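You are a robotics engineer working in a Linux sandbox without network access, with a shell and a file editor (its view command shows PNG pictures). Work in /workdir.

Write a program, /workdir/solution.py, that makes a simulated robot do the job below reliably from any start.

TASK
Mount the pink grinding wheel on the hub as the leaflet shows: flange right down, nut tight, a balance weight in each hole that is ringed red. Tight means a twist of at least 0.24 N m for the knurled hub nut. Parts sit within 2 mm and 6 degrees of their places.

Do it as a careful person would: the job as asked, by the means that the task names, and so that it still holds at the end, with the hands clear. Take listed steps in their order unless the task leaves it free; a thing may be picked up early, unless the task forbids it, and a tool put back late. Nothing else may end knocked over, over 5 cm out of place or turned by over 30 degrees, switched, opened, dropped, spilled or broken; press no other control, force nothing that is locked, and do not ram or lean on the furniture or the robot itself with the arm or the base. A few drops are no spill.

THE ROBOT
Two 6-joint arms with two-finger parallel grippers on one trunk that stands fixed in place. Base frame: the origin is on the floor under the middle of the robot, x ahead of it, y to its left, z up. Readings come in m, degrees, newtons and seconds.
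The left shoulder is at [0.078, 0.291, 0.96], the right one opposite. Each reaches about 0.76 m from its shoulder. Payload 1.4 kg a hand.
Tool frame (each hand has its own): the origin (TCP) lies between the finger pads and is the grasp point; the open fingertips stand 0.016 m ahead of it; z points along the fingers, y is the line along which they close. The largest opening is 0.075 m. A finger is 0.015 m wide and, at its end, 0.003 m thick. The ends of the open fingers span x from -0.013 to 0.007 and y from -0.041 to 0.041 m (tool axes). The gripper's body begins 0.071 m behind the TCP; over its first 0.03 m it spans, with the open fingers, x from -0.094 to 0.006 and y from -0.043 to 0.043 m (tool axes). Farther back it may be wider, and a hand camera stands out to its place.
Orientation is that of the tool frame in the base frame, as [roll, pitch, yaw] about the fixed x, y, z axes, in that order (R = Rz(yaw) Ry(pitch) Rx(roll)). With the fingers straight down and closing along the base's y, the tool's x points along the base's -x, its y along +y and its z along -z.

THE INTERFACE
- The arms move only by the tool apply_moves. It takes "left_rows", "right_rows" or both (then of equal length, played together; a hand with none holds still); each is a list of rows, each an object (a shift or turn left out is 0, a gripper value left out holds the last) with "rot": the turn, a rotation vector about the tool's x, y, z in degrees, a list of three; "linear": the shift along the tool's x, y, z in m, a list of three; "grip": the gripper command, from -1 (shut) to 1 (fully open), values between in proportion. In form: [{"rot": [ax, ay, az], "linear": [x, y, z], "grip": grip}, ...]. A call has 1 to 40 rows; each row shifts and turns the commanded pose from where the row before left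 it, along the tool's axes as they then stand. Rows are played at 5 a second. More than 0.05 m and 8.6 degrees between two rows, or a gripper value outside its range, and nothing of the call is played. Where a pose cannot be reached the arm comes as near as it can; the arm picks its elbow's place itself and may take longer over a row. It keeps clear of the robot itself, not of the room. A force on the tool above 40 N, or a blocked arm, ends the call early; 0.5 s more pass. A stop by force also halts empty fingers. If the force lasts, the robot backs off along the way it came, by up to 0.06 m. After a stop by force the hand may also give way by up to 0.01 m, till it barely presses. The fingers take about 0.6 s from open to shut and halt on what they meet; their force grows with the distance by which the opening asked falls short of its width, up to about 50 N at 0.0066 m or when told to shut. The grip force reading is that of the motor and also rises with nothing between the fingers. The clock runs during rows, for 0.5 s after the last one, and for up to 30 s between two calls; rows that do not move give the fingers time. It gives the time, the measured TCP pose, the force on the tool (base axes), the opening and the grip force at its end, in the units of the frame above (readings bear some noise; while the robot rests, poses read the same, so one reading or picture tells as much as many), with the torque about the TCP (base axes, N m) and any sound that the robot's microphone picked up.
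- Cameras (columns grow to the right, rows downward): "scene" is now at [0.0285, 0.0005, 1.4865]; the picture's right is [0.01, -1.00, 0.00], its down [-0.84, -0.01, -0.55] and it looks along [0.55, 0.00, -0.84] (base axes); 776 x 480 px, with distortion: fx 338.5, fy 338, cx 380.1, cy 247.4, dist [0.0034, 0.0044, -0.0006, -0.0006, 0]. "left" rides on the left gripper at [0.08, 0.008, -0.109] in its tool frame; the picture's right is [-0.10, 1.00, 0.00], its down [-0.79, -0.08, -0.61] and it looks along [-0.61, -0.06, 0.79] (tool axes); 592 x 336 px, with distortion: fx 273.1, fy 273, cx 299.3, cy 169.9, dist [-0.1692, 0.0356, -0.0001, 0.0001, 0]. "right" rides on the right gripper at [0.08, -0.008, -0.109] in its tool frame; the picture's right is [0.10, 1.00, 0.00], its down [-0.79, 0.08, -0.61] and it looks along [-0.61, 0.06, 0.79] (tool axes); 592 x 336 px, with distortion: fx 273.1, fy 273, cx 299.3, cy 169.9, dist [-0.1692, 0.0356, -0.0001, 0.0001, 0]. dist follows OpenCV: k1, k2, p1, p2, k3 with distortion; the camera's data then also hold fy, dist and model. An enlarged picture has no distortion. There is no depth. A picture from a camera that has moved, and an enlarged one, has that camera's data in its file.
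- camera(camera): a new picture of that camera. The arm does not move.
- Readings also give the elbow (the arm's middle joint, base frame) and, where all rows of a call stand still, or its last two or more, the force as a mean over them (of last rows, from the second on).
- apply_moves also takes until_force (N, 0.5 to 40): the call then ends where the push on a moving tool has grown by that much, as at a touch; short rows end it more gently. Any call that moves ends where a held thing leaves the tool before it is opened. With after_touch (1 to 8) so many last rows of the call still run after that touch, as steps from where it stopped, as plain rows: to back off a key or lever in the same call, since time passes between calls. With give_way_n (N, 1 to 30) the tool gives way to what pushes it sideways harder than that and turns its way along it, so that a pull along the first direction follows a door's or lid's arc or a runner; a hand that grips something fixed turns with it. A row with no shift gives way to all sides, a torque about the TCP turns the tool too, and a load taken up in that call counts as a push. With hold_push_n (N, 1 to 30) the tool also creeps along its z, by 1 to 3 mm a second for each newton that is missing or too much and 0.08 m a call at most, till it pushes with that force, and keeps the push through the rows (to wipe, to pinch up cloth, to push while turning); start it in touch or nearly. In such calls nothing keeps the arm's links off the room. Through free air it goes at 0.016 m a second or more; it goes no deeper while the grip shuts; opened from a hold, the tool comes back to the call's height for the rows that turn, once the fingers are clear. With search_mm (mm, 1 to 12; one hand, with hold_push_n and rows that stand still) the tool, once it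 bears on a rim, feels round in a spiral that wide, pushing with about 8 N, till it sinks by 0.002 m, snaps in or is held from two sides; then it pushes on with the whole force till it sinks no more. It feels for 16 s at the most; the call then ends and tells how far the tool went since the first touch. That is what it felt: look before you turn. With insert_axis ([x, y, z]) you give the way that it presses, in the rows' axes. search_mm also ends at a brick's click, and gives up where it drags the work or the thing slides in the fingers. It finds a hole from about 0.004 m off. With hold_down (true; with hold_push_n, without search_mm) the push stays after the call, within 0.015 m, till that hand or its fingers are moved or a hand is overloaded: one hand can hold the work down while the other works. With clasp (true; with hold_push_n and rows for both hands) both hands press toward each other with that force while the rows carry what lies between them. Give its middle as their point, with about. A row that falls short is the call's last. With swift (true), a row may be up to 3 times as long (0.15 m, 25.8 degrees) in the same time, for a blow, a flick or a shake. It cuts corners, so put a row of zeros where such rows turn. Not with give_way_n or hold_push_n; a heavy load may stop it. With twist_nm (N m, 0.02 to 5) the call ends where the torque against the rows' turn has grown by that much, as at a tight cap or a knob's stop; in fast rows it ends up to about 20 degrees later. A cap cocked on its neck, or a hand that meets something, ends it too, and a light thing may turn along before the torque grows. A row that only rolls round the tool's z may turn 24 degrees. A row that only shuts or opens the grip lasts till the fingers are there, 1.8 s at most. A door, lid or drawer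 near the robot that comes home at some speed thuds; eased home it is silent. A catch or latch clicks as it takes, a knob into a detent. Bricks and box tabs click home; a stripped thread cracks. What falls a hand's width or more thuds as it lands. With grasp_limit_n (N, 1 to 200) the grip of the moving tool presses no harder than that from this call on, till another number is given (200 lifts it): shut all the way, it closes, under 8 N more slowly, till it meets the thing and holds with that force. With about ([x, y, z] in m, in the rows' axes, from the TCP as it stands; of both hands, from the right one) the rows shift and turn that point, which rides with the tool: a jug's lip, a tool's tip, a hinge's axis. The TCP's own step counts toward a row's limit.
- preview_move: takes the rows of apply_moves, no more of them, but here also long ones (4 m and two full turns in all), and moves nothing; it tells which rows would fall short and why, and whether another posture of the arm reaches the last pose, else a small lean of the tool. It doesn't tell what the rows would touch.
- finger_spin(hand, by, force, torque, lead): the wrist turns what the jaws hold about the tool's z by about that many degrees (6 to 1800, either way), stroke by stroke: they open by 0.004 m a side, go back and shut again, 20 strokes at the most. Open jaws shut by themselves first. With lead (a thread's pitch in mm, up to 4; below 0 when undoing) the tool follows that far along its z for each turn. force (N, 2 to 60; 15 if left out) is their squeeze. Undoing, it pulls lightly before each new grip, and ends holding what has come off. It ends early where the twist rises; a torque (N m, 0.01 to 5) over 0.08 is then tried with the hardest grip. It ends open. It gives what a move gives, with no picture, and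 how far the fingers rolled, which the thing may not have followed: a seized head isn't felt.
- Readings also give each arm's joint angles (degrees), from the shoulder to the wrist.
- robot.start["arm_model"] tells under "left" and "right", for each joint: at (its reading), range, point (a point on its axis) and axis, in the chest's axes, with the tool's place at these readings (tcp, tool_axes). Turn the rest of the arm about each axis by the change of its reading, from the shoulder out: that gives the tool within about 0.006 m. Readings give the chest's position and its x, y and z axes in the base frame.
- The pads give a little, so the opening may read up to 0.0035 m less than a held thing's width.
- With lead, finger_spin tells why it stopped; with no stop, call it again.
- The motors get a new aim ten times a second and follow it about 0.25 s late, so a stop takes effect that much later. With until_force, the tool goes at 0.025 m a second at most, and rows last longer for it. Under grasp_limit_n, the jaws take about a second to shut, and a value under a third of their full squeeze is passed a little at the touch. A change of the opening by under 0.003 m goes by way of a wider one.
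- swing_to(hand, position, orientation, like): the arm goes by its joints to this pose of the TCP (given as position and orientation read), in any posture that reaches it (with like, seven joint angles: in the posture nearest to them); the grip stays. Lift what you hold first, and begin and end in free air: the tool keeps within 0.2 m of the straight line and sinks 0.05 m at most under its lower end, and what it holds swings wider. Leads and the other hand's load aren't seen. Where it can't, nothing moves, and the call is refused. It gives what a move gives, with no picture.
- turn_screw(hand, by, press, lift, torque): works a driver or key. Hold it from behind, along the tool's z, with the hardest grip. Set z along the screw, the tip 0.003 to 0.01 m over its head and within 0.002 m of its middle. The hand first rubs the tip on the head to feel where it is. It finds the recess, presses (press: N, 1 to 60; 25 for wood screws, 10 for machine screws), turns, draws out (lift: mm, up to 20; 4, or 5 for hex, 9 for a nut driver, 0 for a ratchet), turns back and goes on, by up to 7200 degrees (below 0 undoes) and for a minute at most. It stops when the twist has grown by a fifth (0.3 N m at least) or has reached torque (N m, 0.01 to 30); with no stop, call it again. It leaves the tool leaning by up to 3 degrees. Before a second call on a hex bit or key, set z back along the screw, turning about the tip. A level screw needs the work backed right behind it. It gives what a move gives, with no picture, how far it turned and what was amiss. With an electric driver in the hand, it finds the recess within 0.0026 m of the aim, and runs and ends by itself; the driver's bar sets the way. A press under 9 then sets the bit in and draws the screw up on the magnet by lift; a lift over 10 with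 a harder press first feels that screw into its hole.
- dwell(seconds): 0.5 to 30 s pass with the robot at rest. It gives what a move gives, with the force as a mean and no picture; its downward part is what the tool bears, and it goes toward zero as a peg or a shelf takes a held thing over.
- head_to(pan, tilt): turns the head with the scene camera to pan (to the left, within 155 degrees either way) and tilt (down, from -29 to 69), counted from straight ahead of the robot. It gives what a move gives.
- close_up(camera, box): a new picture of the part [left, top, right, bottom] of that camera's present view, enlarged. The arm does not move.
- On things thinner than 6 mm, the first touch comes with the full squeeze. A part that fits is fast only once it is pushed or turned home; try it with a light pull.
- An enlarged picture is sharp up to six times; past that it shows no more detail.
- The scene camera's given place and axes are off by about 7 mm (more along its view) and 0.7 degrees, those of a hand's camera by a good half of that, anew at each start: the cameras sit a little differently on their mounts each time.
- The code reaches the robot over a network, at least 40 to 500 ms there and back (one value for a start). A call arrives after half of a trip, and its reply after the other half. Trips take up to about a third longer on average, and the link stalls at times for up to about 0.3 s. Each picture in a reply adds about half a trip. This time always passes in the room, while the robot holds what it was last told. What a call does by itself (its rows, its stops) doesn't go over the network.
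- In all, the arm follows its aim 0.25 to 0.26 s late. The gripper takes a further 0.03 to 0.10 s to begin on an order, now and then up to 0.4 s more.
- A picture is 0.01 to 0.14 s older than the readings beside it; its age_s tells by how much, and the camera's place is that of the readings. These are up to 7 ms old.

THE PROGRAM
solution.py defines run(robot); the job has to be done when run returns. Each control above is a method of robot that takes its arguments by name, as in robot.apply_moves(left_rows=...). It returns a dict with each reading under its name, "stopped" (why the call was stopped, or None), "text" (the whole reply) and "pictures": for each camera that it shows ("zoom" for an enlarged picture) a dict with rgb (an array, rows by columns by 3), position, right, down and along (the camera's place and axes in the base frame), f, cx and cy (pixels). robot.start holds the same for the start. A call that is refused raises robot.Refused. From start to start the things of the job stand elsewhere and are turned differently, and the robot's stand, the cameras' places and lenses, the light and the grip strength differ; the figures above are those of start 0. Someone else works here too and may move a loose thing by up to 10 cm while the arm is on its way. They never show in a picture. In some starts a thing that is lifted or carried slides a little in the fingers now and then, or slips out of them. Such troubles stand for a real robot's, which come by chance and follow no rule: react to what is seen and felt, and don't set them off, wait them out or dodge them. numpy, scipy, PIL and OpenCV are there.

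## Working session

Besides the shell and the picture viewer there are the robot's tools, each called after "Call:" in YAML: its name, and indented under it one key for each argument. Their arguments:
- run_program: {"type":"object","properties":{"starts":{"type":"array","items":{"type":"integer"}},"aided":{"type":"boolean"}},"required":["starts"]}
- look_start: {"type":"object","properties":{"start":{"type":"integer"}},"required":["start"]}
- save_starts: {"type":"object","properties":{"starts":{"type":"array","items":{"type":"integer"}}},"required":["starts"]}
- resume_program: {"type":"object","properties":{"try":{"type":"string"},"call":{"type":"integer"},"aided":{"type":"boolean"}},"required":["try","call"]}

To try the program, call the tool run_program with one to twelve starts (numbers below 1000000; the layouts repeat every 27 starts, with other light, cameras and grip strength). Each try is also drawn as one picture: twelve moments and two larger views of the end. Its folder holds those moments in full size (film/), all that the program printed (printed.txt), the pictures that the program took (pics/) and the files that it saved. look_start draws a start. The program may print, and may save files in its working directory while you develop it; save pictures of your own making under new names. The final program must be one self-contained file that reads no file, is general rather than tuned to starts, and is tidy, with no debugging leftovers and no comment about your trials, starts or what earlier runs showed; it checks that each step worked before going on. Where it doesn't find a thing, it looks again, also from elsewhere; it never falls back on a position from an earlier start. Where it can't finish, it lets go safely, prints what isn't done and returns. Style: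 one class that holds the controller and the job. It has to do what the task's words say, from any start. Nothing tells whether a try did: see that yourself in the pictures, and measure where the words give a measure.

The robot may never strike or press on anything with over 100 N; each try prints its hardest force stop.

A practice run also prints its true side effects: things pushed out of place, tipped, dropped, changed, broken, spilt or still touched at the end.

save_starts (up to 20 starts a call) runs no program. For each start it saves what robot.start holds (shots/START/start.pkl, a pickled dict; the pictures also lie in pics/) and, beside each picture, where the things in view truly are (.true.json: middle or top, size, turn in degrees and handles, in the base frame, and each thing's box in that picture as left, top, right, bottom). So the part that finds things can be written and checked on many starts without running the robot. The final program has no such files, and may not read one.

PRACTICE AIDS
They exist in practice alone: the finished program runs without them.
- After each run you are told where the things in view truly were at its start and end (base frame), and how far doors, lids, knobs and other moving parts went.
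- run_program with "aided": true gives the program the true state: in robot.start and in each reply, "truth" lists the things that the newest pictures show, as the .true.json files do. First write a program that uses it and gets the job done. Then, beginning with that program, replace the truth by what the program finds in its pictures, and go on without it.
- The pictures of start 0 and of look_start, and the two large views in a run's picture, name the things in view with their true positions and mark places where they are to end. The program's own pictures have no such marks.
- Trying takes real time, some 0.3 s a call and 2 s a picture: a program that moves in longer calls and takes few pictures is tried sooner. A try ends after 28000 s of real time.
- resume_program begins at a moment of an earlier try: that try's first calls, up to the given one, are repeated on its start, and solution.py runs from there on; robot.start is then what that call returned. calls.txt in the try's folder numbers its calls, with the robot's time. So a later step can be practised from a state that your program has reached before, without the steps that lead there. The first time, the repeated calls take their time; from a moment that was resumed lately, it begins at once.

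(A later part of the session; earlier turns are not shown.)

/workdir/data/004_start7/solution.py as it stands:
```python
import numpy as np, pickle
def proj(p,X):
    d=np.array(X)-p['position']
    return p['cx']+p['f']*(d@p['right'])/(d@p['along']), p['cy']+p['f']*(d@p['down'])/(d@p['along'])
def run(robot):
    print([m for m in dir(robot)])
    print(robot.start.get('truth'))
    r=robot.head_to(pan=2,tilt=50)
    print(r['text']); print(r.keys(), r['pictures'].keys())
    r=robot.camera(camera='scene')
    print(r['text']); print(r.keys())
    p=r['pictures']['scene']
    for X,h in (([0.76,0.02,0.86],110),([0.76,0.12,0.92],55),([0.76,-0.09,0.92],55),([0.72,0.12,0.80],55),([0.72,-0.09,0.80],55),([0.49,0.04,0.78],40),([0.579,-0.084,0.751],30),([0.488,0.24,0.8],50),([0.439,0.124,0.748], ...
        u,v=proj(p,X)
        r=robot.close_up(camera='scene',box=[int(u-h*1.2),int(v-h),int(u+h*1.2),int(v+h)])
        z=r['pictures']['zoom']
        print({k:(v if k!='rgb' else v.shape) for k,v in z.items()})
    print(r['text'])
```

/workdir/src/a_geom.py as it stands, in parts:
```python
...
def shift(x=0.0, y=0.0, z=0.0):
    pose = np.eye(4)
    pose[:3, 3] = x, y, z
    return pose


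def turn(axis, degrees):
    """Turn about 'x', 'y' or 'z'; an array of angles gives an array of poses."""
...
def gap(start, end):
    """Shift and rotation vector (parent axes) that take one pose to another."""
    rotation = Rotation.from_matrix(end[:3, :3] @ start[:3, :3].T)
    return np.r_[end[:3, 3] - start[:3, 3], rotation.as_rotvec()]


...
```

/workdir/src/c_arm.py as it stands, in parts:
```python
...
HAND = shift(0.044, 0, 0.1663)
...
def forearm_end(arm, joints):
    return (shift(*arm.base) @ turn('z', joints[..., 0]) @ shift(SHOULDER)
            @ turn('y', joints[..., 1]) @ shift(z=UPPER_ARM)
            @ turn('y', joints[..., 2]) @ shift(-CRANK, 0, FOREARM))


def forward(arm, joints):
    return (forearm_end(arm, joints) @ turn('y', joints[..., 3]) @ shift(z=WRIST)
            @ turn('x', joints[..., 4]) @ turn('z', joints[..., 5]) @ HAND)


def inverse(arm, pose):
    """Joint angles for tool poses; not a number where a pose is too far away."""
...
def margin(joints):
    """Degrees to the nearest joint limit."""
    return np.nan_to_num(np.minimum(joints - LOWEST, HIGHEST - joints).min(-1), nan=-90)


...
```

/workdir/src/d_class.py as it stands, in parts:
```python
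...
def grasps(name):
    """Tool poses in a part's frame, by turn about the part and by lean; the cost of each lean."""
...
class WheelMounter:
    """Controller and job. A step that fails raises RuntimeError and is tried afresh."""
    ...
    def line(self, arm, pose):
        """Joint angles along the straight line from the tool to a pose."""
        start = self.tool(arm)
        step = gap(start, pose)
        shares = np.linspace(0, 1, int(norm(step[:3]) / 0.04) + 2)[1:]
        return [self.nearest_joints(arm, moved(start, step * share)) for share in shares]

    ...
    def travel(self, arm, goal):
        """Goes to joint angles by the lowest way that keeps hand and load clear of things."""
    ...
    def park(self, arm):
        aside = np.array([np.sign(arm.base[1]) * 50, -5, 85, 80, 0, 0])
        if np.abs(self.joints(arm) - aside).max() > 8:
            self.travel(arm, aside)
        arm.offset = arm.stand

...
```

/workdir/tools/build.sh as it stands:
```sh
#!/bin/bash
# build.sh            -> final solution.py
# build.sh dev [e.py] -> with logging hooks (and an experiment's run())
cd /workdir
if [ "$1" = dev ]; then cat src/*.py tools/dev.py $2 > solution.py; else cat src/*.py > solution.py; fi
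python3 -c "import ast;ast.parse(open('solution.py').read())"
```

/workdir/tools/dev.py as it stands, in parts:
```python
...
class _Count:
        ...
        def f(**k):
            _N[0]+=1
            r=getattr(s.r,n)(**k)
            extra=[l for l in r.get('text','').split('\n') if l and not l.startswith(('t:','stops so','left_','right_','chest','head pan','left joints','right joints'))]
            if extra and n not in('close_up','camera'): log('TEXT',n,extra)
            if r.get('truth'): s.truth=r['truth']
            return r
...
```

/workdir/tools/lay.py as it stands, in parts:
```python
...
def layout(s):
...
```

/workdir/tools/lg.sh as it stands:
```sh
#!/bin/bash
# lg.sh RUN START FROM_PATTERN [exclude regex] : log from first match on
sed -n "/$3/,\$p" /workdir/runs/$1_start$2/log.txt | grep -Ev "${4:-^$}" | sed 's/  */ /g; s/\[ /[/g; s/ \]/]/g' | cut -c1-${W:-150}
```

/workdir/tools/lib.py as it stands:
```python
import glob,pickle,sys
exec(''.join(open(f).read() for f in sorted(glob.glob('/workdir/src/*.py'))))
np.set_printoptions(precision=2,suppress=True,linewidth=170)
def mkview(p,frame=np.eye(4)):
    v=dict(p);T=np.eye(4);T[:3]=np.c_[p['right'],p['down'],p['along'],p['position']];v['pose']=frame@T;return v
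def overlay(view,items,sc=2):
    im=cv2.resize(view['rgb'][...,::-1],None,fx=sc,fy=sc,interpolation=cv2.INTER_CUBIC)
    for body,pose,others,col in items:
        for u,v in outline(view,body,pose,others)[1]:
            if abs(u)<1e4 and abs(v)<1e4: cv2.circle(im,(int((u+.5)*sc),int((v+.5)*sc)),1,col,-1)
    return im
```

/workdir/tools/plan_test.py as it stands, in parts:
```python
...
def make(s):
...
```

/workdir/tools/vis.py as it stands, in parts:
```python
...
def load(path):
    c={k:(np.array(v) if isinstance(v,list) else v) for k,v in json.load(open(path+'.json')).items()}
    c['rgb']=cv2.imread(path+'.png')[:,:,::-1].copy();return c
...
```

Call:
run_program:
  starts: [0,1,3,5,10,11,13,14]

```text
start 0: the program ran to its end; ended at 849 s after 678 calls; force stops 0; side effects: none; picture: runs/036_start0/film.png
truly, at the start (base frame, m): pink grinding wheel middle [0.454, 0.209, 0.814], turned -65.0 degrees; wheel flange middle [0.591, -0.06, 0.751], turned 71.0 degrees; balance weight middle [0.373, -0.084, 0.751], turned -16.0 degrees; balance weight middle [0.503, -0.178, 0.751], turned -109.0 degrees; knurled hub nut middle [0.41, 0.051, 0.748], turned -154.0 degrees; small beech block middle [0.442, -0.16, 0.751], turned -90.0 degrees; wheel cradle middle [0.454, 0.209, 0.762], turned -65.0 degrees
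truly, at the end (base frame, m): pink grinding wheel middle [0.502, 0.05, 0.81], turned -72.0 degrees; wheel flange middle [0.502, 0.05, 0.829], turned -87.0 degrees; balance weight middle [0.5, 0.08, 0.832], turned -43.0 degrees; balance weight middle [0.525, 0.029, 0.832], turned -85.0 degrees; knurled hub nut middle [0.502, 0.05, 0.848], turned 174.0 degrees
Done: wheel, flange, nut and both weights are mounted.

start 1: the program ran to its end; ended at 827 s after 531 calls; force stops 0; side effects: none; picture: runs/036_start1/film.png
truly, at the start (base frame, m): pink grinding wheel middle [0.529, 0.329, 0.814], turned -122.0 degrees; wheel flange middle [0.65, -0.071, 0.751], turned 147.0 degrees; balance weight middle [0.439, -0.05, 0.751], turned -106.0 degrees; balance weight middle [0.398, -0.09, 0.751], turned -165.0 degrees; knurled hub nut middle [0.415, 0.093, 0.748], turned -73.0 degrees; wheel cradle middle [0.529, 0.329, 0.762], turned -122.0 degrees; small beech block middle [0.492, -0.06, 0.751], turned -90.0 degrees
truly, at the end (base frame, m): pink grinding wheel middle [0.552, 0.15, 0.81], turned 126.0 degrees; wheel flange middle [0.552, 0.15, 0.829], turned -90.0 degrees; balance weight middle [0.552, 0.181, 0.832], turned 172.0 degrees; balance weight middle [0.574, 0.128, 0.832], turned -83.0 degrees; knurled hub nut middle [0.552, 0.15, 0.848], turned -126.0 degrees
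Done: wheel, flange, nut and both weights are mounted.

start 3: the program ran to its end; ended at 731 s after 577 calls; force stops 2, the hardest at 44 N; side effects: none; picture: runs/036_start3/film.png
truly, at the start (base frame, m): pink grinding wheel middle [0.438, 0.369, 0.814], turned -112.0 degrees; wheel flange middle [0.492, -0.018, 0.751], turned -120.0 degrees; balance weight middle [0.405, 0.004, 0.751], turned 131.0 degrees; balance weight middle [0.475, -0.126, 0.751], turned 36.0 degrees; knurled hub nut middle [0.267, 0.153, 0.748], turned -83.0 degrees; wheel cradle middle [0.438, 0.369, 0.762], turned -112.0 degrees; small beech block middle [0.392, -0.06, 0.751], turned -90.0 degrees; leaflet middle [0.669, 0.239, 0.873], turned -91.0 degrees
truly, at the end (base frame, m): pink grinding wheel middle [0.452, 0.15, 0.81], turned 133.0 degrees; wheel flange middle [0.452, 0.15, 0.829], turned -90.0 degrees; balance weight middle [0.474, 0.129, 0.832], turned -12.0 degrees; balance weight middle [0.452, 0.181, 0.832], turned -2.0 degrees; knurled hub nut middle [0.452, 0.15, 0.848], turned -84.0 degrees; wheel cradle middle [0.439, 0.369, 0.762], turned -113.0 degrees
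While mounting the wheel: the left arm was out of reach.
While mounting the wheel: the left arm was stopped in row 9 (left hand): the force on the tool passed its limit at 44 N (the readings are from after the stop); the commanded pose is now the measured one.
While mounting the nut: the nut is not where it was.
Done: wheel, flange, nut and both weights are mounted.

start 5: the program ran to its end; ended at 864 s after 618 calls; force stops 0; side effects: none; picture: runs/036_start5/film.png
truly, at the start (base frame, m): pink grinding wheel middle [0.606, 0.159, 0.814], turned -73.0 degrees; wheel flange middle [0.539, -0.114, 0.751], turned -28.0 degrees; balance weight middle [0.371, -0.088, 0.751], turned 144.0 degrees; balance weight middle [0.373, -0.127, 0.751], turned -151.0 degrees; knurled hub nut middle [0.44, -0.014, 0.748], turned -127.0 degrees; small beech block middle [0.442, -0.16, 0.751], turned -90.0 degrees; wheel cradle middle [0.606, 0.159, 0.762], turned -73.0 degrees
truly, at the end (base frame, m): pink grinding wheel middle [0.502, 0.05, 0.81], turned -135.0 degrees; wheel flange middle [0.502, 0.05, 0.829], turned -90.0 degrees; balance weight middle [0.502, 0.081, 0.832], turned 105.0 degrees; balance weight middle [0.524, 0.029, 0.832], turned -121.0 degrees; knurled hub nut middle [0.502, 0.05, 0.848], turned -164.0 degrees
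Done: wheel, flange, nut and both weights are mounted.

start 10: the program ran to its end; ended at 1079 s after 704 calls; force stops 0; side effects: none; picture: runs/036_start10/film.png
truly, at the start (base frame, m): pink grinding wheel middle [0.549, 0.112, 0.814], turned -50.0 degrees; wheel flange middle [0.56, -0.177, 0.751], turned 122.0 degrees; balance weight middle [0.451, -0.181, 0.751], turned -179.0 degrees; balance weight middle [0.504, -0.302, 0.751], turned -17.0 degrees; knurled hub nut middle [0.352, -0.051, 0.748], turned 42.0 degrees; small beech block middle [0.442, -0.26, 0.751], turned -90.0 degrees; wheel cradle middle [0.549, 0.112, 0.762], turned -50.0 degrees
truly, at the end (base frame, m): pink grinding wheel middle [0.502, -0.05, 0.81], turned -61.0 degrees; wheel flange middle [0.502, -0.05, 0.829], turned -90.0 degrees; balance weight middle [0.502, -0.02, 0.832], turned 159.0 degrees; balance weight middle [0.523, -0.072, 0.832], turned 59.0 degrees; knurled hub nut middle [0.502, -0.05, 0.848], turned 45.0 degrees
While mounting the wheel: the left arm was out of reach.
While mounting the nut: the nut is not where it was.
Done: wheel, flange, nut and both weights are mounted.

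start 11: the program ran to its end; ended at 843 s after 591 calls; force stops 0; side effects: none; picture: runs/036_start11/film.png
truly, at the start (base frame, m): pink grinding wheel middle [0.539, 0.359, 0.814], turned -54.0 degrees; wheel flange middle [0.559, 0.076, 0.751], turned -132.0 degrees; balance weight middle [0.311, -0.031, 0.751], turned 158.0 degrees; balance weight middle [0.323, -0.108, 0.751], turned 103.0 degrees; knurled hub nut middle [0.388, 0.025, 0.748], turned -146.0 degrees; small beech block middle [0.392, -0.06, 0.751], turned -90.0 degrees; wheel cradle middle [0.539, 0.359, 0.762], turned -54.0 degrees
truly, at the end (base frame, m): pink grinding wheel middle [0.452, 0.15, 0.81], turned -43.0 degrees; wheel flange middle [0.452, 0.15, 0.829], turned -89.0 degrees; balance weight middle [0.474, 0.129, 0.832], turned -164.0 degrees; balance weight middle [0.451, 0.181, 0.832], turned 81.0 degrees; knurled hub nut middle [0.452, 0.15, 0.848], turned -179.0 degrees
While mounting the wheel: the left arm was out of reach.
Done: wheel, flange, nut and both weights are mounted.

start 13: the program ran to its end; ended at 810 s after 581 calls; force stops 0; side effects: none; picture: runs/036_start13/film.png
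truly, at the start (base frame, m): pink grinding wheel middle [0.416, 0.332, 0.814], turned -117.0 degrees; wheel flange middle [0.554, -0.006, 0.751], turned -45.0 degrees; balance weight middle [0.299, 0.0, 0.751], turned 98.0 degrees; balance weight middle [0.327, -0.109, 0.751], turned -15.0 degrees; knurled hub nut middle [0.302, 0.065, 0.748], turned -109.0 degrees; small beech block middle [0.392, -0.06, 0.751], turned -90.0 degrees; wheel cradle middle [0.416, 0.332, 0.762], turned -117.0 degrees
truly, at the end (base frame, m): pink grinding wheel middle [0.452, 0.15, 0.81], turned 136.0 degrees; wheel flange middle [0.452, 0.15, 0.829], turned -92.0 degrees; balance weight middle [0.473, 0.128, 0.832], turned 134.0 degrees; balance weight middle [0.453, 0.181, 0.832], turned -48.0 degrees; knurled hub nut middle [0.452, 0.15, 0.848], turned -131.0 degrees; wheel cradle middle [0.416, 0.332, 0.762], turned -117.0 degrees
Done: wheel, flange, nut and both weights are mounted.

start 14: the program ran to its end; ended at 809 s after 630 calls; force stops 0; side effects: none; picture: runs/036_start14/film.png
truly, at the start (base frame, m): pink grinding wheel middle [0.381, 0.17, 0.814], turned -108.0 degrees; wheel flange middle [0.627, -0.083, 0.751], turned -137.0 degrees; balance weight middle [0.367, -0.113, 0.751], turned -31.0 degrees; balance weight middle [0.373, -0.233, 0.751], turned -139.0 degrees; knurled hub nut middle [0.411, -0.061, 0.748], turned -4.0 degrees; wheel cradle middle [0.381, 0.17, 0.762], turned -108.0 degrees; small beech block middle [0.442, -0.21, 0.751], turned -90.0 degrees
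truly, at the end (base frame, m): pink grinding wheel middle [0.502, 0.0, 0.81], turned 16.0 degrees; wheel flange middle [0.502, 0.0, 0.829], turned -89.0 degrees; balance weight middle [0.501, 0.03, 0.832], turned -58.0 degrees; balance weight middle [0.524, -0.021, 0.832], turned -52.0 degrees; knurled hub nut middle [0.502, 0.0, 0.848], turned -4.0 degrees
While mounting the flange: the flange is not where it was.
Done: wheel, flange, nut and both weights are mounted.
```

```bash
cd /workdir; cp -r src backup/src_036; python3 tools/sm.py 036
```

```text
== 036_start0 <wh .18 0.4 -24.0> 
  #31 wh l90 c3.4: s2 s1 | s8 d s11 d W W R <wh .84 -0.0 0.3> 
  #91 fl r30 c13.3: s3 s11 |DOWN W W R <fl .30 0.0 -8.3> 
  #130 fl r30 c2.3: s7 s5 | s56 d s38 d W R <fl .70 -0.2 0.9> 
  #271 nu l25 c8.4: s3 s25 | s50 d R <fl .68 0.0 0.5> <nu .80 0.1 9.9> 
  #376 screw: s8 19x ..None 0.44 0.53 0.36 0.95 <fl .74 0.1 0.5> <nu .81 0.1 0.7> 
  #569 fi r45 c8.2: s5 s3 | s20 d W R <fl .71 0.1 0.6> <fi .75 0.2 0.6> 
  #626 se l25 c1.9: s1 s9 | s14 d W R <fl .77 0.2 0.5> <se .68 0.2 0.9>
== 036_start1 <wh .20 -2.3 -18.4> 
  #30 wh l90 c3.2: s4 | s5 d s5 d W R <wh .85 0.2 0.4> 
  #79 fl r40 c15.6: s1 s5 |DOWN W R <fl .24 0.0 -8.0> 
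  #110 fl l40 c3.0: s3 s7 | s35 d s17 d W R <fl .78 0.2 1.1> 
  #206 nu l20 c1.9: s3 s3 | s17 d R <fl .71 0.2 1.0> <nu .86 0.2 9.5> 
  #256 screw: s5 19x ..0.09 0.21 None 0.35 0.55 <fl .73 0.3 1.0> <nu .82 0.0 0.8> 
  #413 fi l35 c12.6: s1 s7 | s23 d W R <fl .75 0.3 1.0> <fi .79 0.0 0.9> 
  #474 se l30 c3.3: s5 s13 | s11 d W R <fl .73 0.3 0.9> <se .76 0.3 0.9>
== 036_start3 <wh .14 0.3 -25.4> 
  #30 wh l90 c6.1: s1 s3 | s5 d s14 d W W R (#82 "left hand out of reach, approached as far as the arm can: row 2 (row 2:) (#84 "left hand out of reach, approached as far as the arm can: row 4 (row 4:) 
  #85 !! the left arm was out of reach (#86 'stopped in row 6 (left hand): the arm was blocked (hand on something ou) (#88 'stopped in row 9 (left hand): the force on the tool passed its limit at) 
  #89 !! the left arm was stopped in row 9 (left hand): the force on the tool passed its limit at 44 N (the readings are from after the stop); the commanded pose is now the measured one (#90 'stopped in row 11 (left hand): the force on the tool passed its limit a) <wh .85 -0.2 0.5> 
  #101 fl l20 c1.0: s3 s13 | s11 d s60 d W R <fl .78 -0.2 0.7> 
  #223 nu l20 c1.2: 
  #226 !! the nut is not where it was <fl .78 -0.2 0.7> <nu .29 -0.1 -7.3> 
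  #235 nu l20 c1.3: s1 s5 | s29 d R <fl .69 -0.2 0.8> <nu .79 -0.1 10.0> 
  #297 screw: s5 13x ..0.1 None 0.38 0.5 0.68 <fl .75 0.1 0.8> <nu .79 -0.1 0.6> 
  #424 fi l0 c4.1: s1 s3 | s23 d W R <fl .77 0.0 0.8> <fi .71 0.4 1.0> 
  #480 se l30 c2.5: s11 s11 | s50 d R <fl .75 0.1 0.8> <se .65 0.4 0.3>
== 036_start5 <wh .17 4.5 -14.0> 
  #31 wh l90 c8.9: s3 s2 | s8 d s38 d W W W R <wh .86 0.1 0.7> 
  #122 fl r30 c1.3: s1 s9 | s50 d s11 d W R <fl .84 -0.2 0.9> 
  #228 nu r30 c3.2: s5 s3 | s11 d W R <fl .79 -0.1 0.9> <nu .74 -0.2 9.7> 
  #277 screw: s20 41x ..0.15 0.27 0.33 0.44 0.55 <fl .81 0.1 0.8> <nu .80 -0.0 0.7> 
  #490 fi r40 c9.2: s1 s11 | s17 d R <fl .82 0.1 0.8> <fi .73 0.4 0.9> 
  #545 se l25 c1.9: s5 s7 | s32 d W R <fl .83 0.1 0.8> <se .78 0.2 1.0>
== 036_start10 <wh .14 -5.0 -21.8> 
  #30 wh l90 c3.3: s14 | s11 d s14 d W R (#95 "left hand out of reach, approached as far as the arm can: row 5 (row 5:) (#97 "left hand out of reach, approached as far as the arm can: row 3 (row 3:) 
  #98 !! the left arm was out of reach <wh .83 -0.1 0.2> 
  #107 fl r15 c12.3: s3 s7 |DOWN W R <fl .28 -0.5 -7.9> 
  #141 fl l30 c2.1: s1 s5 | s26 d W s56 d W R <fl .81 -0.2 1.0> 
  #266 nu r20 c0.9: 
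  #269 !! the nut is not where it was <fl .82 -0.1 1.1> <nu .39 0.4 -6.3> 
  #278 nu r20 c1.0: s1 s7 | s8 d W R <fl .78 -0.1 1.2> <nu .73 0.0 10.0> 
  #324 screw: s8 18x ..0.1 0.1 None 0.42 0.67 <fl .81 -0.2 0.5> <nu .75 -0.0 0.8> 
  #552 fi l35 c2.6: s5 s11 | s17 d W R <fl .83 -0.2 0.5> <fi .75 -0.3 0.9> 
  #615 se r40 c8.7: s1 s3 | s60 d R <fl .80 -0.2 0.4> <se .72 -0.4 0.0>
== 036_start11 <wh .18 -3.5 -16.5> 
  #31 wh l90 c6.7: s2 | s11 d s32 d W R (#101 "left hand out of reach, approached as far as the arm can: row 4 (row 4:) (#103 "left hand out of reach, approached as far as the arm can: row 3 (row 3:) 
  #104 !! the left arm was out of reach <wh .79 -0.0 0.3> 
  #113 fl l20 c2.1: s3 s5 | s23 d s60 d W R <fl .79 0.2 0.4> 
  #238 nu l20 c2.2: s3 s3 | s38 d W R <fl .70 0.2 0.3> <nu .86 0.1 10.1> 
  #313 screw: s8 11x ..0.12 0.1 0.13 None 0.57 <fl .74 0.3 0.4> <nu .85 -0.0 0.9> 
  #456 fi l5 c3.2: s3 s11 | s26 d W R <fl .77 0.3 0.4> <fi .75 0.4 0.4> 
  #525 se l25 c2.1: s5 s7 | s29 d R <fl .76 0.3 0.4> <se .73 0.4 0.0>
== 036_start13 <wh .15 0.5 -25.6> 
  #30 wh l90 c5.1: s2 s2 | s5 d s11 d W R <wh .87 -0.0 0.5> 
  #84 fl l30 c1.8: s1 s3 | s14 d s60 d W R <fl .78 -0.1 0.3> 
  #196 nu l20 c2.0: s3 s9 | s23 d W R <fl .67 -0.1 0.3> <nu .79 0.0 10.3> 
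  #261 screw: s29 44x ..0.12 None 0.32 0.42 0.59 <fl .73 0.2 0.5> <nu .81 0.0 1.0> 
  #459 fi l25 c2.2: s1 s3 | s20 d R <fl .75 0.3 0.5> <fi .74 0.3 0.8> 
  #509 se l5 c3.9: s1 s5 | s38 d W R <fl .74 0.2 0.5> <se .77 0.2 0.6>
== 036_start14 <wh .21 0.2 -23.1> 
  #31 wh l90 c2.4: s2 | s8 d s14 d W R <wh .78 0.4 0.6> 
  #90 fl r30 c1.7: 
  #93 !! the flange is not where it was <fl .29 0.7 -8.1> 
  #102 fl r20 c0.8: s1 s3 | s14 d s41 d W R <fl .66 -0.1 0.8> 
  #196 nu r25 c1.2: s3 s7 | s44 d W R <fl .64 -0.1 0.6> <nu .79 0.0 9.9> 
  #280 screw: s8 18x ..0.11 0.13 0.13 None 0.75 <fl .67 0.3 0.3> <nu .83 0.1 0.8> 
  #457 fi l25 c1.9: s7 s3 | s44 d R <fl .70 0.3 0.3> <fi .68 0.3 0.5> 
  #537 se r40 c8.6: s3 s5 | s60 d R <fl .69 0.2 0.3> <se .72 0.0 0.3>
```

```bash
cd /workdir; for s in 3 10 11 13; do echo == $s; grep -m1 PLAN runs/036_start$s/log.txt; grep -m2 reconcile runs/036_start$s/log.txt | tail -1 | cut -c1-110;  W=250 tools/lg.sh 036 $s RELEASE "fit" | head -9; done; python3 - <<'E'
exec(open('/workdir/tools/lib.py').read())
arm=SimpleNamespace(base=np.array([.06,.3,.96]))
st=pickle.load(open('/workdir/shots/3/start.pkl','rb'));m=WheelMounter(SimpleNamespace(start=st));arm=m.arms[0];print(arm.base)
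for q in ([-62,63,110,-72,-75,73],):
    q=np.array(q,float);print(forearm_end(arm,q)[:3,3],(forward(arm,q)@inv(HAND))[:3,3],forward(arm,q)[:3])
E
```

```text
== 3
[30 t41.5] PLAN wheel 6.1 left lean 90 [  7.  21. 103.  42. -20. -57.] [-55.  59. 123. -80. -77.  77.] [451.47 156.42 799.93]
[20 t20.2]   reconcile [ 1.09  2.04  0.46  0.58  0.41 -1.37] [ 1.63  3.93 -8.52] res [array([-0.1, -0.6,  0.3,
[78 t103.1] RELEASE ['left']
[81 t106.7] grip (0.044,) 0.0438 0.0
[82 t106.7] TEXT apply_moves ["left hand out of reach, approached as far as the arm can: row 2 (row 2: the arm would meet the robot's body; short by 0.003 m and 0.0 degrees)"]
[84 t108.4] TEXT apply_moves ["left hand out of reach, approached as far as the arm can: row 4 (row 4: the arm would meet the robot's body; short by 0.004 m and 0.0 degrees)"]
[85 t110.5] PROBLEM the left arm was out of reach
[85 t110.5] SURVEY []
[86 t110.5] TEXT apply_moves ['stopped in row 6 (left hand): the arm was blocked (hand on something outside); the commanded pose is now the measured one']
[88 t113.1] TEXT apply_moves ['stopped in row 9 (left hand): the force on the tool passed its limit at 44 N (the readings are from after the stop); the commanded pose is now the measured one']
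[89 t116.2] PROBLEM the left arm was stopped in row 9 (left hand): the force on the tool passed its limit at 44 N (the readings are from after the stop); the commanded pose is now the measured one
== 10
[30 t50.6] PLAN wheel 3.3 left lean 90 [-21.  48.  61.  49.   9.  26.] [-64.  72.  84. -60. -72.  79.] [499.54 -54.72 809.3 ]
[20 t27.2]   reconcile [0.83 0.91 0.54 0.98 1.92 2.21] [ 2.1  -0.96  1.08] res [array([-0.7, -0.3, -1.4,  0.3,
[91 t139.2] RELEASE ['left']
[94 t144.0] grip (0.044,) 0.044 0.0
[95 t144.0] TEXT apply_moves ["left hand out of reach, approached as far as the arm can: row 5 (row 5: the arm would meet the robot's body; short by 0.008 m and 0.0 degrees)"]
[97 t146.8] TEXT apply_moves ["left hand out of reach, approached as far as the arm can: row 3 (row 3: the arm would meet the robot's body; short by 0.005 m and 1.0 degrees)"]
[98 t149.2] PROBLEM the left arm was out of reach
[98 t149.2] SURVEY []
[99 t157.6] follow l 2 [50. -6. 85. 80. -0. -0.] err [-0.37 -0.68 0.06 -0.08 -0.13 -0.27] bias [0.1 0.3 -0. 0. 0.1 0.1] lag [0.6 1.1 1.4 1.2 1.3 0.8]
[103 t158.9] INSPECT wheel q 0.83 aside -0.1 height 0.2 tilt 0.6 yaw 0.0
[107 t158.9] PLAN flange 12.3 right lean 15 [15. 63. 55. 48. 7. 16.] [49. 53. 75. 39. -6. -37.] [372.11 52.01 733.29]
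== 11
[31 t49.6] PLAN wheel 6.7 left lean 90 [12. 43. 71. 52. 27. 62.] [-53.  61. 120. -80. -74.  79.] [447.01 149.05 816.89]
[21 t25.9]   reconcile [-0.31  0.89 -0.68  0.15 -0.59  0.49] [-10.96   2.15   2.61] res [array([-0.6, -2. , -0
[97 t132.3] RELEASE ['left']
[100 t137.1] grip (0.044,) 0.0439 0.0
[101 t137.1] TEXT apply_moves ["left hand out of reach, approached as far as the arm can: row 4 (row 4: the arm would meet the robot's body; short by 0.003 m and 0.0 degrees)"]
[103 t139.6] TEXT apply_moves ["left hand out of reach, approached as far as the arm can: row 3 (row 3: the arm would meet the robot's body; short by 0.004 m and 0.0 degrees)"]
[104 t141.9] PROBLEM the left arm was out of reach
[104 t141.9] SURVEY []
[105 t149.1] follow l 3 [50. -4. 85. 80. -0. 0.] err [0.18 1.31 0.49 -0.11 -0.48 0.44] bias [-0.1 -0.5 -0.2 0. 0.2 -0.2] lag [0.4 1.3 1.3 1.6 1.1 0.8]
[109 t150.3] INSPECT wheel q 0.79 aside -0.0 height 0.3 tilt 0.1 yaw 0.0
[113 t150.3] PLAN flange 2.1 left lean 20 [-25. 70. 41. 53. -13. -42.] [-24. 37. 85. 55. -19. -84.] [447.04 149.09 818.38]
== 13
[30 t47.3] PLAN wheel 5.1 left lean 90 [  3.  22. 105.  46. -17. -58.] [-51.  61. 122. -77. -72.  79.] [453.02 150.32 801.79]
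[20 t24.3]   reconcile [-0.39 -0.39 -0.79 -2.39 -2.05 -0.07] [-14.26   0.19 -15.14] res [array([-0.6, -0.2,  0
[71 t104.6] RELEASE ['left']
[74 t109.0] grip (0.044,) 0.0437 0.0
[75 t111.5] follow l 1 [-57. 61. 122. -75. -78. 76.] err [-0.48 0.19 0.64 -1.39 -0.27 0.4] bias [0.2 -0.1 -0.3 0.6 0.1 -0.2] lag [0.2 1.8 0.5 1.4 0.8 1.2]
[75 t111.5] SURVEY []
[76 t118.3] follow l 2 [51. -6. 86. 80. 0. 0.] err [0.64 -1.15 1.49 -0.24 0.08 0.33] bias [-0.1 0.3 -0.9 0.6 0.1 -0.3] lag [0.2 1.2 1.3 1.5 0.7 1.4]
[80 t119.4] INSPECT wheel q 0.87 aside -0.0 height 0.5 tilt 0.7 yaw -0.0
[84 t119.4] PLAN flange 1.8 left lean 30 [-32. 68. 51. 36. -7. -16.] [-15. 28. 103. 30. 23. 41.] [453.14 150.37 803.48]
[84 t119.4] PICK ['left', 'flange', 0.015]
[85 t123.9] grip (0.075,) 0.0746 0.1
[0.06 0.3  0.96]
[ 0.22 -0.    0.84] [ 0.26 -0.07  0.83] [[-0.23  0.02  0.97  0.41]
 [ 0.97  0.12  0.23  0.01]
 [-0.11  0.99 -0.05  0.82]]
```

```bash
cd /workdir; cat > /tmp/e.py <<'E'
def run(robot):
    m=WheelMounter(robot);rng=np.random.default_rng(0);out=[]
    m.park(m.arms[1])
    arm=m.arms[0];m.travel(arm,np.array([-50,42,110,-62,-72,78.]))
    here=forward(arm,arm.command)
    while len(out)<500:
        q=np.array([rng.uniform(-80,-45),rng.uniform(45,80),rng.uniform(75,140),rng.uniform(-85,-45),rng.uniform(-85,-55),rng.uniform(70,90)])
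        P=forward(arm,q);f=forearm_end(arm,q)[:3,3]
        if not(.79<P[2,3]<.92 and abs(P[2,2])<.15 and .14<f[0]<.27): continue
        s=gap(np.eye(4),inv(here)@P)
        r=robot.preview_move(left_rows=[dict(linear=s[:3].tolist(),rot=np.degrees(s[3:]).tolist())])
        out.append((q,r['text']))
    pickle.dump(out,open('prev.pkl','wb'))
    for q,t in out[:4]: print(q,t[:300])
E
tools/build.sh dev /tmp/e.py
```

```text
(no output)
```

Call:
run_program:
  starts: [3]
  aided: true

```text
start 3: the program ran to its end; ended at 34 s after 502 calls; force stops 0; side effects: none; picture: runs/037_start3/film.png
truly, at the start (base frame, m): pink grinding wheel middle [0.438, 0.369, 0.814], turned -112.0 degrees; wheel flange middle [0.492, -0.018, 0.751], turned -120.0 degrees; balance weight middle [0.405, 0.004, 0.751], turned 131.0 degrees; balance weight middle [0.475, -0.126, 0.751], turned 36.0 degrees; knurled hub nut middle [0.267, 0.153, 0.748], turned -83.0 degrees; wheel cradle middle [0.438, 0.369, 0.762], turned -112.0 degrees; small beech block middle [0.392, -0.06, 0.751], turned -90.0 degrees; leaflet middle [0.669, 0.239, 0.873], turned -91.0 degrees
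truly, at the end (base frame, m): pink grinding wheel middle [0.438, 0.369, 0.814], turned -112.0 degrees; wheel flange middle [0.492, -0.018, 0.751], turned -120.0 degrees; balance weight middle [0.405, 0.004, 0.751], turned 131.0 degrees; balance weight middle [0.475, -0.126, 0.751], turned 36.0 degrees; knurled hub nut middle [0.267, 0.153, 0.748], turned -83.0 degrees; small beech block middle [0.392, -0.06, 0.751], turned -90.0 degrees; leaflet middle [0.669, 0.239, 0.873], turned -91.0 degrees; wheel cradle middle [0.438, 0.369, 0.762], turned -112.0 degrees
[-49.99  46.18 122.43 -77.97 -59.1   80.83] every row is in reach
[-59.2   56.83 100.46 -49.39 -78.19  82.46] every row is in reach
[-68.24  50.26 104.27 -53.15 -78.08  71.04] every row is in reach
[-65.77  76.85  77.8  -52.09 -72.54  86.6 ] every row is in reach
```

```bash
cd /workdir; cp runs/037_start3/prev.pkl data/; cat > /tmp/p.py <<'E'
exec(open('/workdir/tools/lib.py').read())
import collections,re
st=pickle.load(open('/workdir/shots/3/start.pkl','rb'));m=WheelMounter(SimpleNamespace(start=st));arm=m.arms[0]
D=pickle.load(open('/workdir/data/prev.pkl','rb'))
print(collections.Counter(re.sub(r'[-\d.]+','N',t)[:200] for q,t in D).most_common(8))
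Q=np.array([q for q,t in D]);bad=np.array(["body" in t for q,t in D]);ok=np.array(['every row' in t for q,t in D])
F=forearm_end(arm,Q);W=forward(arm,Q)@inv(HAND)
im=np.full((600,1200,3),255,np.uint8)
for k,P in enumerate((F,W)):
  for p,b,o in zip(P[:,:3,3],bad,ok):
    cv2.circle(im,(int(k*600+(p[0]-.12)*2800),int(600-(p[2]-.76)*2800)),3,(0,0,255) if b else (0,160,0) if o else (255,0,0),-1)
  for x in np.arange(.12,.33,.02): cv2.putText(im,'%.2f'%x,(int(k*600+(x-.12)*2800),595),0,.4,(0,0,0));cv2.line(im,(int(k*600+(x-.12)*2800),0),(int(k*600+(x-.12)*2800),600),(220,220,220))
for z in np.arange(.78,.97,.02): cv2.putText(im,'%.2f'%z,(0,int(600-(z-.76)*2800)),0,.4,(0,0,0))
cv2.imwrite('/tmp/o.png',im)
E
python3 /tmp/p.py
```

```text
[('every row is in reach', 292), ("left hand would fall short: row N (row N: the arm would meet the robot's body; short by N m and N degrees; no clear posture reaches the last pose from here; it does with the tool turned by [N, N, N] d", 206), ("left hand would fall short: row N (row N: the arm would meet the robot's body; short by N m and N degrees; no clear posture reaches the last pose from here)", 1), ("left hand would fall short: row N (row N: the arm would meet the robot's body; short by N m and N degrees; another posture of the arm reaches the last pose)", 1)]
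```

View /tmp/o.png

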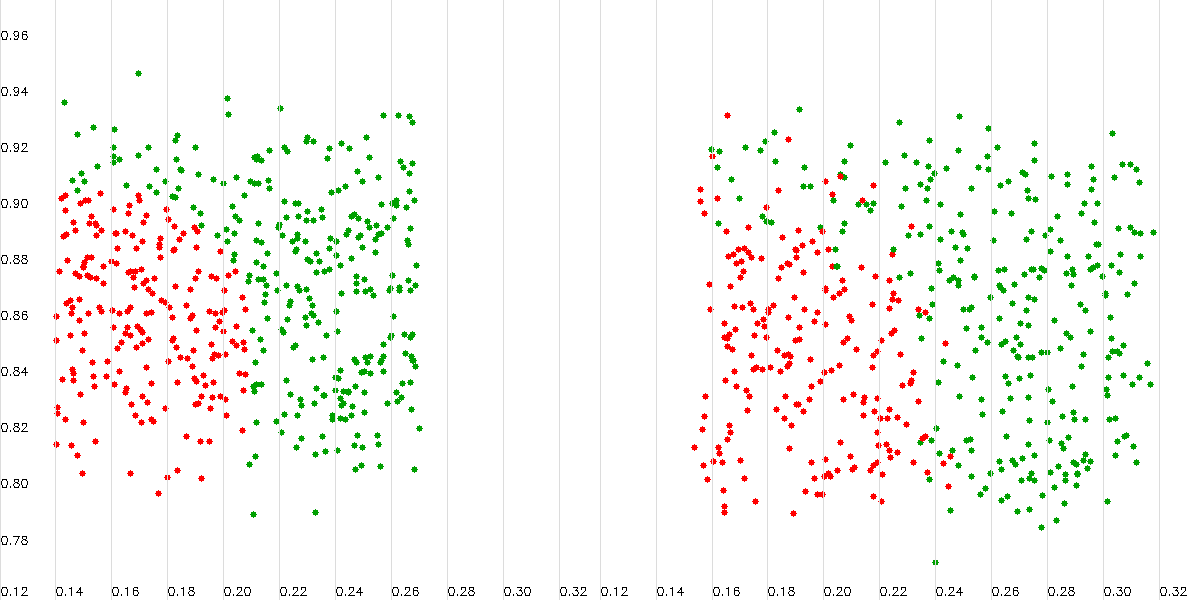

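```bash
cd /workdir; cat > /tmp/p.py <<'E'
exec(open('/workdir/tools/plan_test.py').read().split("if __name__")[0])
m=make(3);arm=m.arms[0]
def bg(q):
    f=forearm_end(arm,q)[...,:3,3];return np.hypot(np.maximum(f[...,0]-.15,0),np.maximum(f[...,2]-.845,0))-.06
o,_=grasps('wheel')
for hub in((.452,.15),(.437,.15),(.452,.165),(.502,-.05),(.502,.05)):
  print(hub)
  s=shift(*hub,.81)@o;s=s@turn('x',3*s[...,2,1]);s[...,2,3]+=.009
  q=inverse(arm,s);qb=inverse(arm,s@shift(z=-.035))
  for j in(4,6,8):
    for i in np.flatnonzero((margin(q[:,j])>2)&(bg(q[:,j])>-.01)&(q[:,j,4]<0)): print('  lean',j,q[i,j].round(),'m %.0f/%.0f gap %.0f/%.0f'%(margin(q[i,j]),margin(qb[i,j]),bg(q[i,j])*1000,bg(qb[i,j])*1000))
E
python3 /tmp/p.py; python3 - <<'E'
import sys;sys.path.insert(0,'/workdir/tools');from lay import layout
import collections
d=collections.defaultdict(list)
for s in range(27): L=layout(s);d[tuple(round(x,2) for x in L['hub'][:2])].append(s)
print(dict(d));print(layout(12));print(layout(21))
E
```

```text
(0.452, 0.15)
  lean 4 [-54.  59. 127. -83. -77.  77.] m 5/6 gap 12/-11
  lean 4 [-54.  57. 120. -60. -83.  63.] m 5/1 gap 36/51
  lean 6 [-54.  57. 123. -62. -83.  63.] m 5/1 gap 30/47
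  lean 8 [-54.  56. 125. -66. -83.  65.] m 5/1 gap 24/41
  lean 8 [ -52.   56.  140.  -84.  -82. -111.] m 4/-46 gap -9/15
(0.437, 0.15)
  lean 4 [-56.  58. 129. -83. -79.  75.] m 5/4 gap 0/-17
  lean 4 [-56.  55. 121. -50. -85.  54.] m 3/1 gap 29/55
  lean 6 [-56.  58. 132. -85. -78.  75.] m 3/4 gap -6/-22
  lean 6 [-56.  54. 124. -51. -85.  53.] m 3/1 gap 23/50
  lean 6 [-55.  67.  82.  73. -86. -42.] m 2/-15 gap 106/80
  lean 8 [-56.  54. 127. -56. -85.  55.] m 3/1 gap 17/46
(0.452, 0.165)
  lean 4 [-53.  58. 123. -68. -82.  68.] m 6/2 gap 33/35
  lean 6 [-53.  57. 126. -70. -82.  68.] m 6/1 gap 26/32
  lean 8 [-52.  57. 128. -74. -82.  69.] m 6/2 gap 21/24
(0.502, -0.05)
  lean 4 [-58.  64. 113. -83. -43.  87.] m 5/0 gap 22/-8
  lean 4 [-60.  66. 106. -77. -53.  86.] m 11/8 gap 25/-5
  lean 4 [-62.  68.  97. -69. -62.  84.] m 19/17 gap 32/2
  lean 4 [-62.  71.  88. -60. -70.  82.] m 18/14 gap 42/12
  lean 4 [-63.  75.  76. -47. -77.  77.] m 11/7 gap 55/27
  lean 4 [-62.  79.  61. -19. -84.  60.] m 4/1 gap 76/69
  lean 4 [ -59.   63.  111.  -73.  -74. -101.] m 14/9 gap 24/-4
  lean 4 [-57.  63. 117. -83. -64. -96.] m 5/4 gap 22/-7
  lean 4 [ -61.   63.  103.  -50.  -83. -115.] m 3/-30 gap 32/29
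  lean 6 [-61.  67. 101. -72. -61.  85.] m 16/14 gap 30/-0
  lean 6 [-62.  70.  91. -63. -69.  82.] m 19/15 gap 39/9
  lean 6 [-62.  73.  81. -50. -77.  77.] m 11/7 gap 51/23
  lean 6 [-62.  76.  66. -22. -84.  60.] m 4/1 gap 71/65
  lean 6 [-57.  64. 115. -85. -42.  87.] m 3/-2 gap 22/-7
  lean 6 [-60.  65. 109. -79. -52.  86.] m 9/6 gap 25/-6
  lean 6 [ -60.   64.  108.  -70.  -75. -101.] m 13/9 gap 26/-2
  lean 6 [-58.  63. 115. -80. -65. -97.] m 8/7 gap 23/-6
  lean 8 [-62.  71.  85. -53. -77.  77.] m 11/7 gap 49/21
  lean 8 [-62.  74.  72. -27. -84.  61.] m 4/1 gap 67/60
  lean 8 [-59.  65. 111. -81. -51.  86.] m 7/4 gap 26/-4
  lean 8 [-60.  66. 103. -74. -60.  85.] m 14/12 gap 30/0
  lean 8 [-61.  69.  95. -65. -69.  82.] m 19/15 gap 38/8
  lean 8 [ -60.   65.  104.  -68.  -75. -101.] m 13/9 gap 31/3
  lean 8 [-58.  64. 112. -78. -66. -97.] m 10/9 gap 26/-3
  lean 8 [-56.  63. 118. -85. -56. -94.] m 3/-0 gap 26/-4
(0.502, 0.05)
  lean 4 [-56.  63. 114. -80. -63.  84.] m 8/6 gap 34/5
  lean 4 [-56.  65. 106. -71. -71.  81.] m 17/12 gap 48/20
  lean 4 [-57.  67.  97. -58. -79.  75.] m 9/5 gap 65/41
  lean 4 [-56.  68.  84. -23. -85.  52.] m 3/1 gap 94/107
  lean 4 [ -53.   60.  125.  -83.  -75. -102.] m 5/7 gap 20/-4
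  lean 6 [-55.  63. 117. -83. -63.  84.] m 5/4 gap 31/2
  lean 6 [-56.  64. 109. -74. -71.  81.] m 14/13 gap 43/15
  lean 6 [-56.  65. 100. -60. -79.  75.] m 9/5 gap 59/35
  lean 6 [-56.  66.  88. -25. -85.  51.] m 3/1 gap 88/102
  lean 6 [ -54.   60.  123.  -80.  -76. -102.] m 8/7 gap 24/-0
  lean 8 [-55.  63. 112. -76. -70.  82.] m 12/13 gap 41/13
  lean 8 [-56.  65. 103. -63. -78.  76.] m 10/6 gap 56/31
  lean 8 [-56.  65.  92. -30. -85.  53.] m 3/1 gap 82/97
  lean 8 [-54.  62. 119. -85. -62.  84.] m 3/1 gap 30/0
  lean 8 [ -54.   61.  120.  -78.  -76. -102.] m 10/7 gap 30/6
{(np.float64(0.5), np.float64(0.05)): [0, 4, 5, 6, 7, 9, 12, 16, 18, 20, 25], (np.float64(0.55), np.float64(0.15)): [1], (np.float64(0.55), np.float64(0.1)): [2, 24, 26], (np.float64(0.45), np.float64(0.15)): [3, 11, 13, 15, 19, 23], (np.float64(0.5), np.float64(0.0)): [8, 14], (np.float64(0.5), np.float64(-0.05)): [10], (np.float64(0.5), np.float64(0.15)): [17, 22], (np.float64(0.51), np.float64(0.17)): [21]}
{'weights': [array([ 0.336, -0.059,  0.751]), array([ 0.42 , -0.224,  0.751])], 'wheel': array([0.561, 0.197, 0.814]), 'wheel_yaw': -106.0, 'flange': array([ 0.542, -0.151,  0.751]), 'flange_yaw': 163.0, 'nut': array([ 0.329, -0.037,  0.748]), 'nut_yaw': -75.0, 'block': array([ 0.442, -0.16 ,  0.751]), 'block_yaw': -90.0, 'hub': array([0.5 , 0.05, 0.74])}
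{'weights': [array([ 0.471, -0.022,  0.766]), array([ 0.533, -0.187,  0.751])], 'wheel': array([0.461, 0.319, 0.814]), 'wheel_yaw': -98.0, 'flange': array([0.63 , 0.003, 0.751]), 'flange_yaw': 175.0, 'nut': array([ 0.407, -0.018,  0.748]), 'nut_yaw': -31.0, 'block': array([ 0.473, -0.044,  0.751]), 'block_yaw': -85.0, 'hub': array([0.51247659, 0.17025592, 0.74      ])}
```

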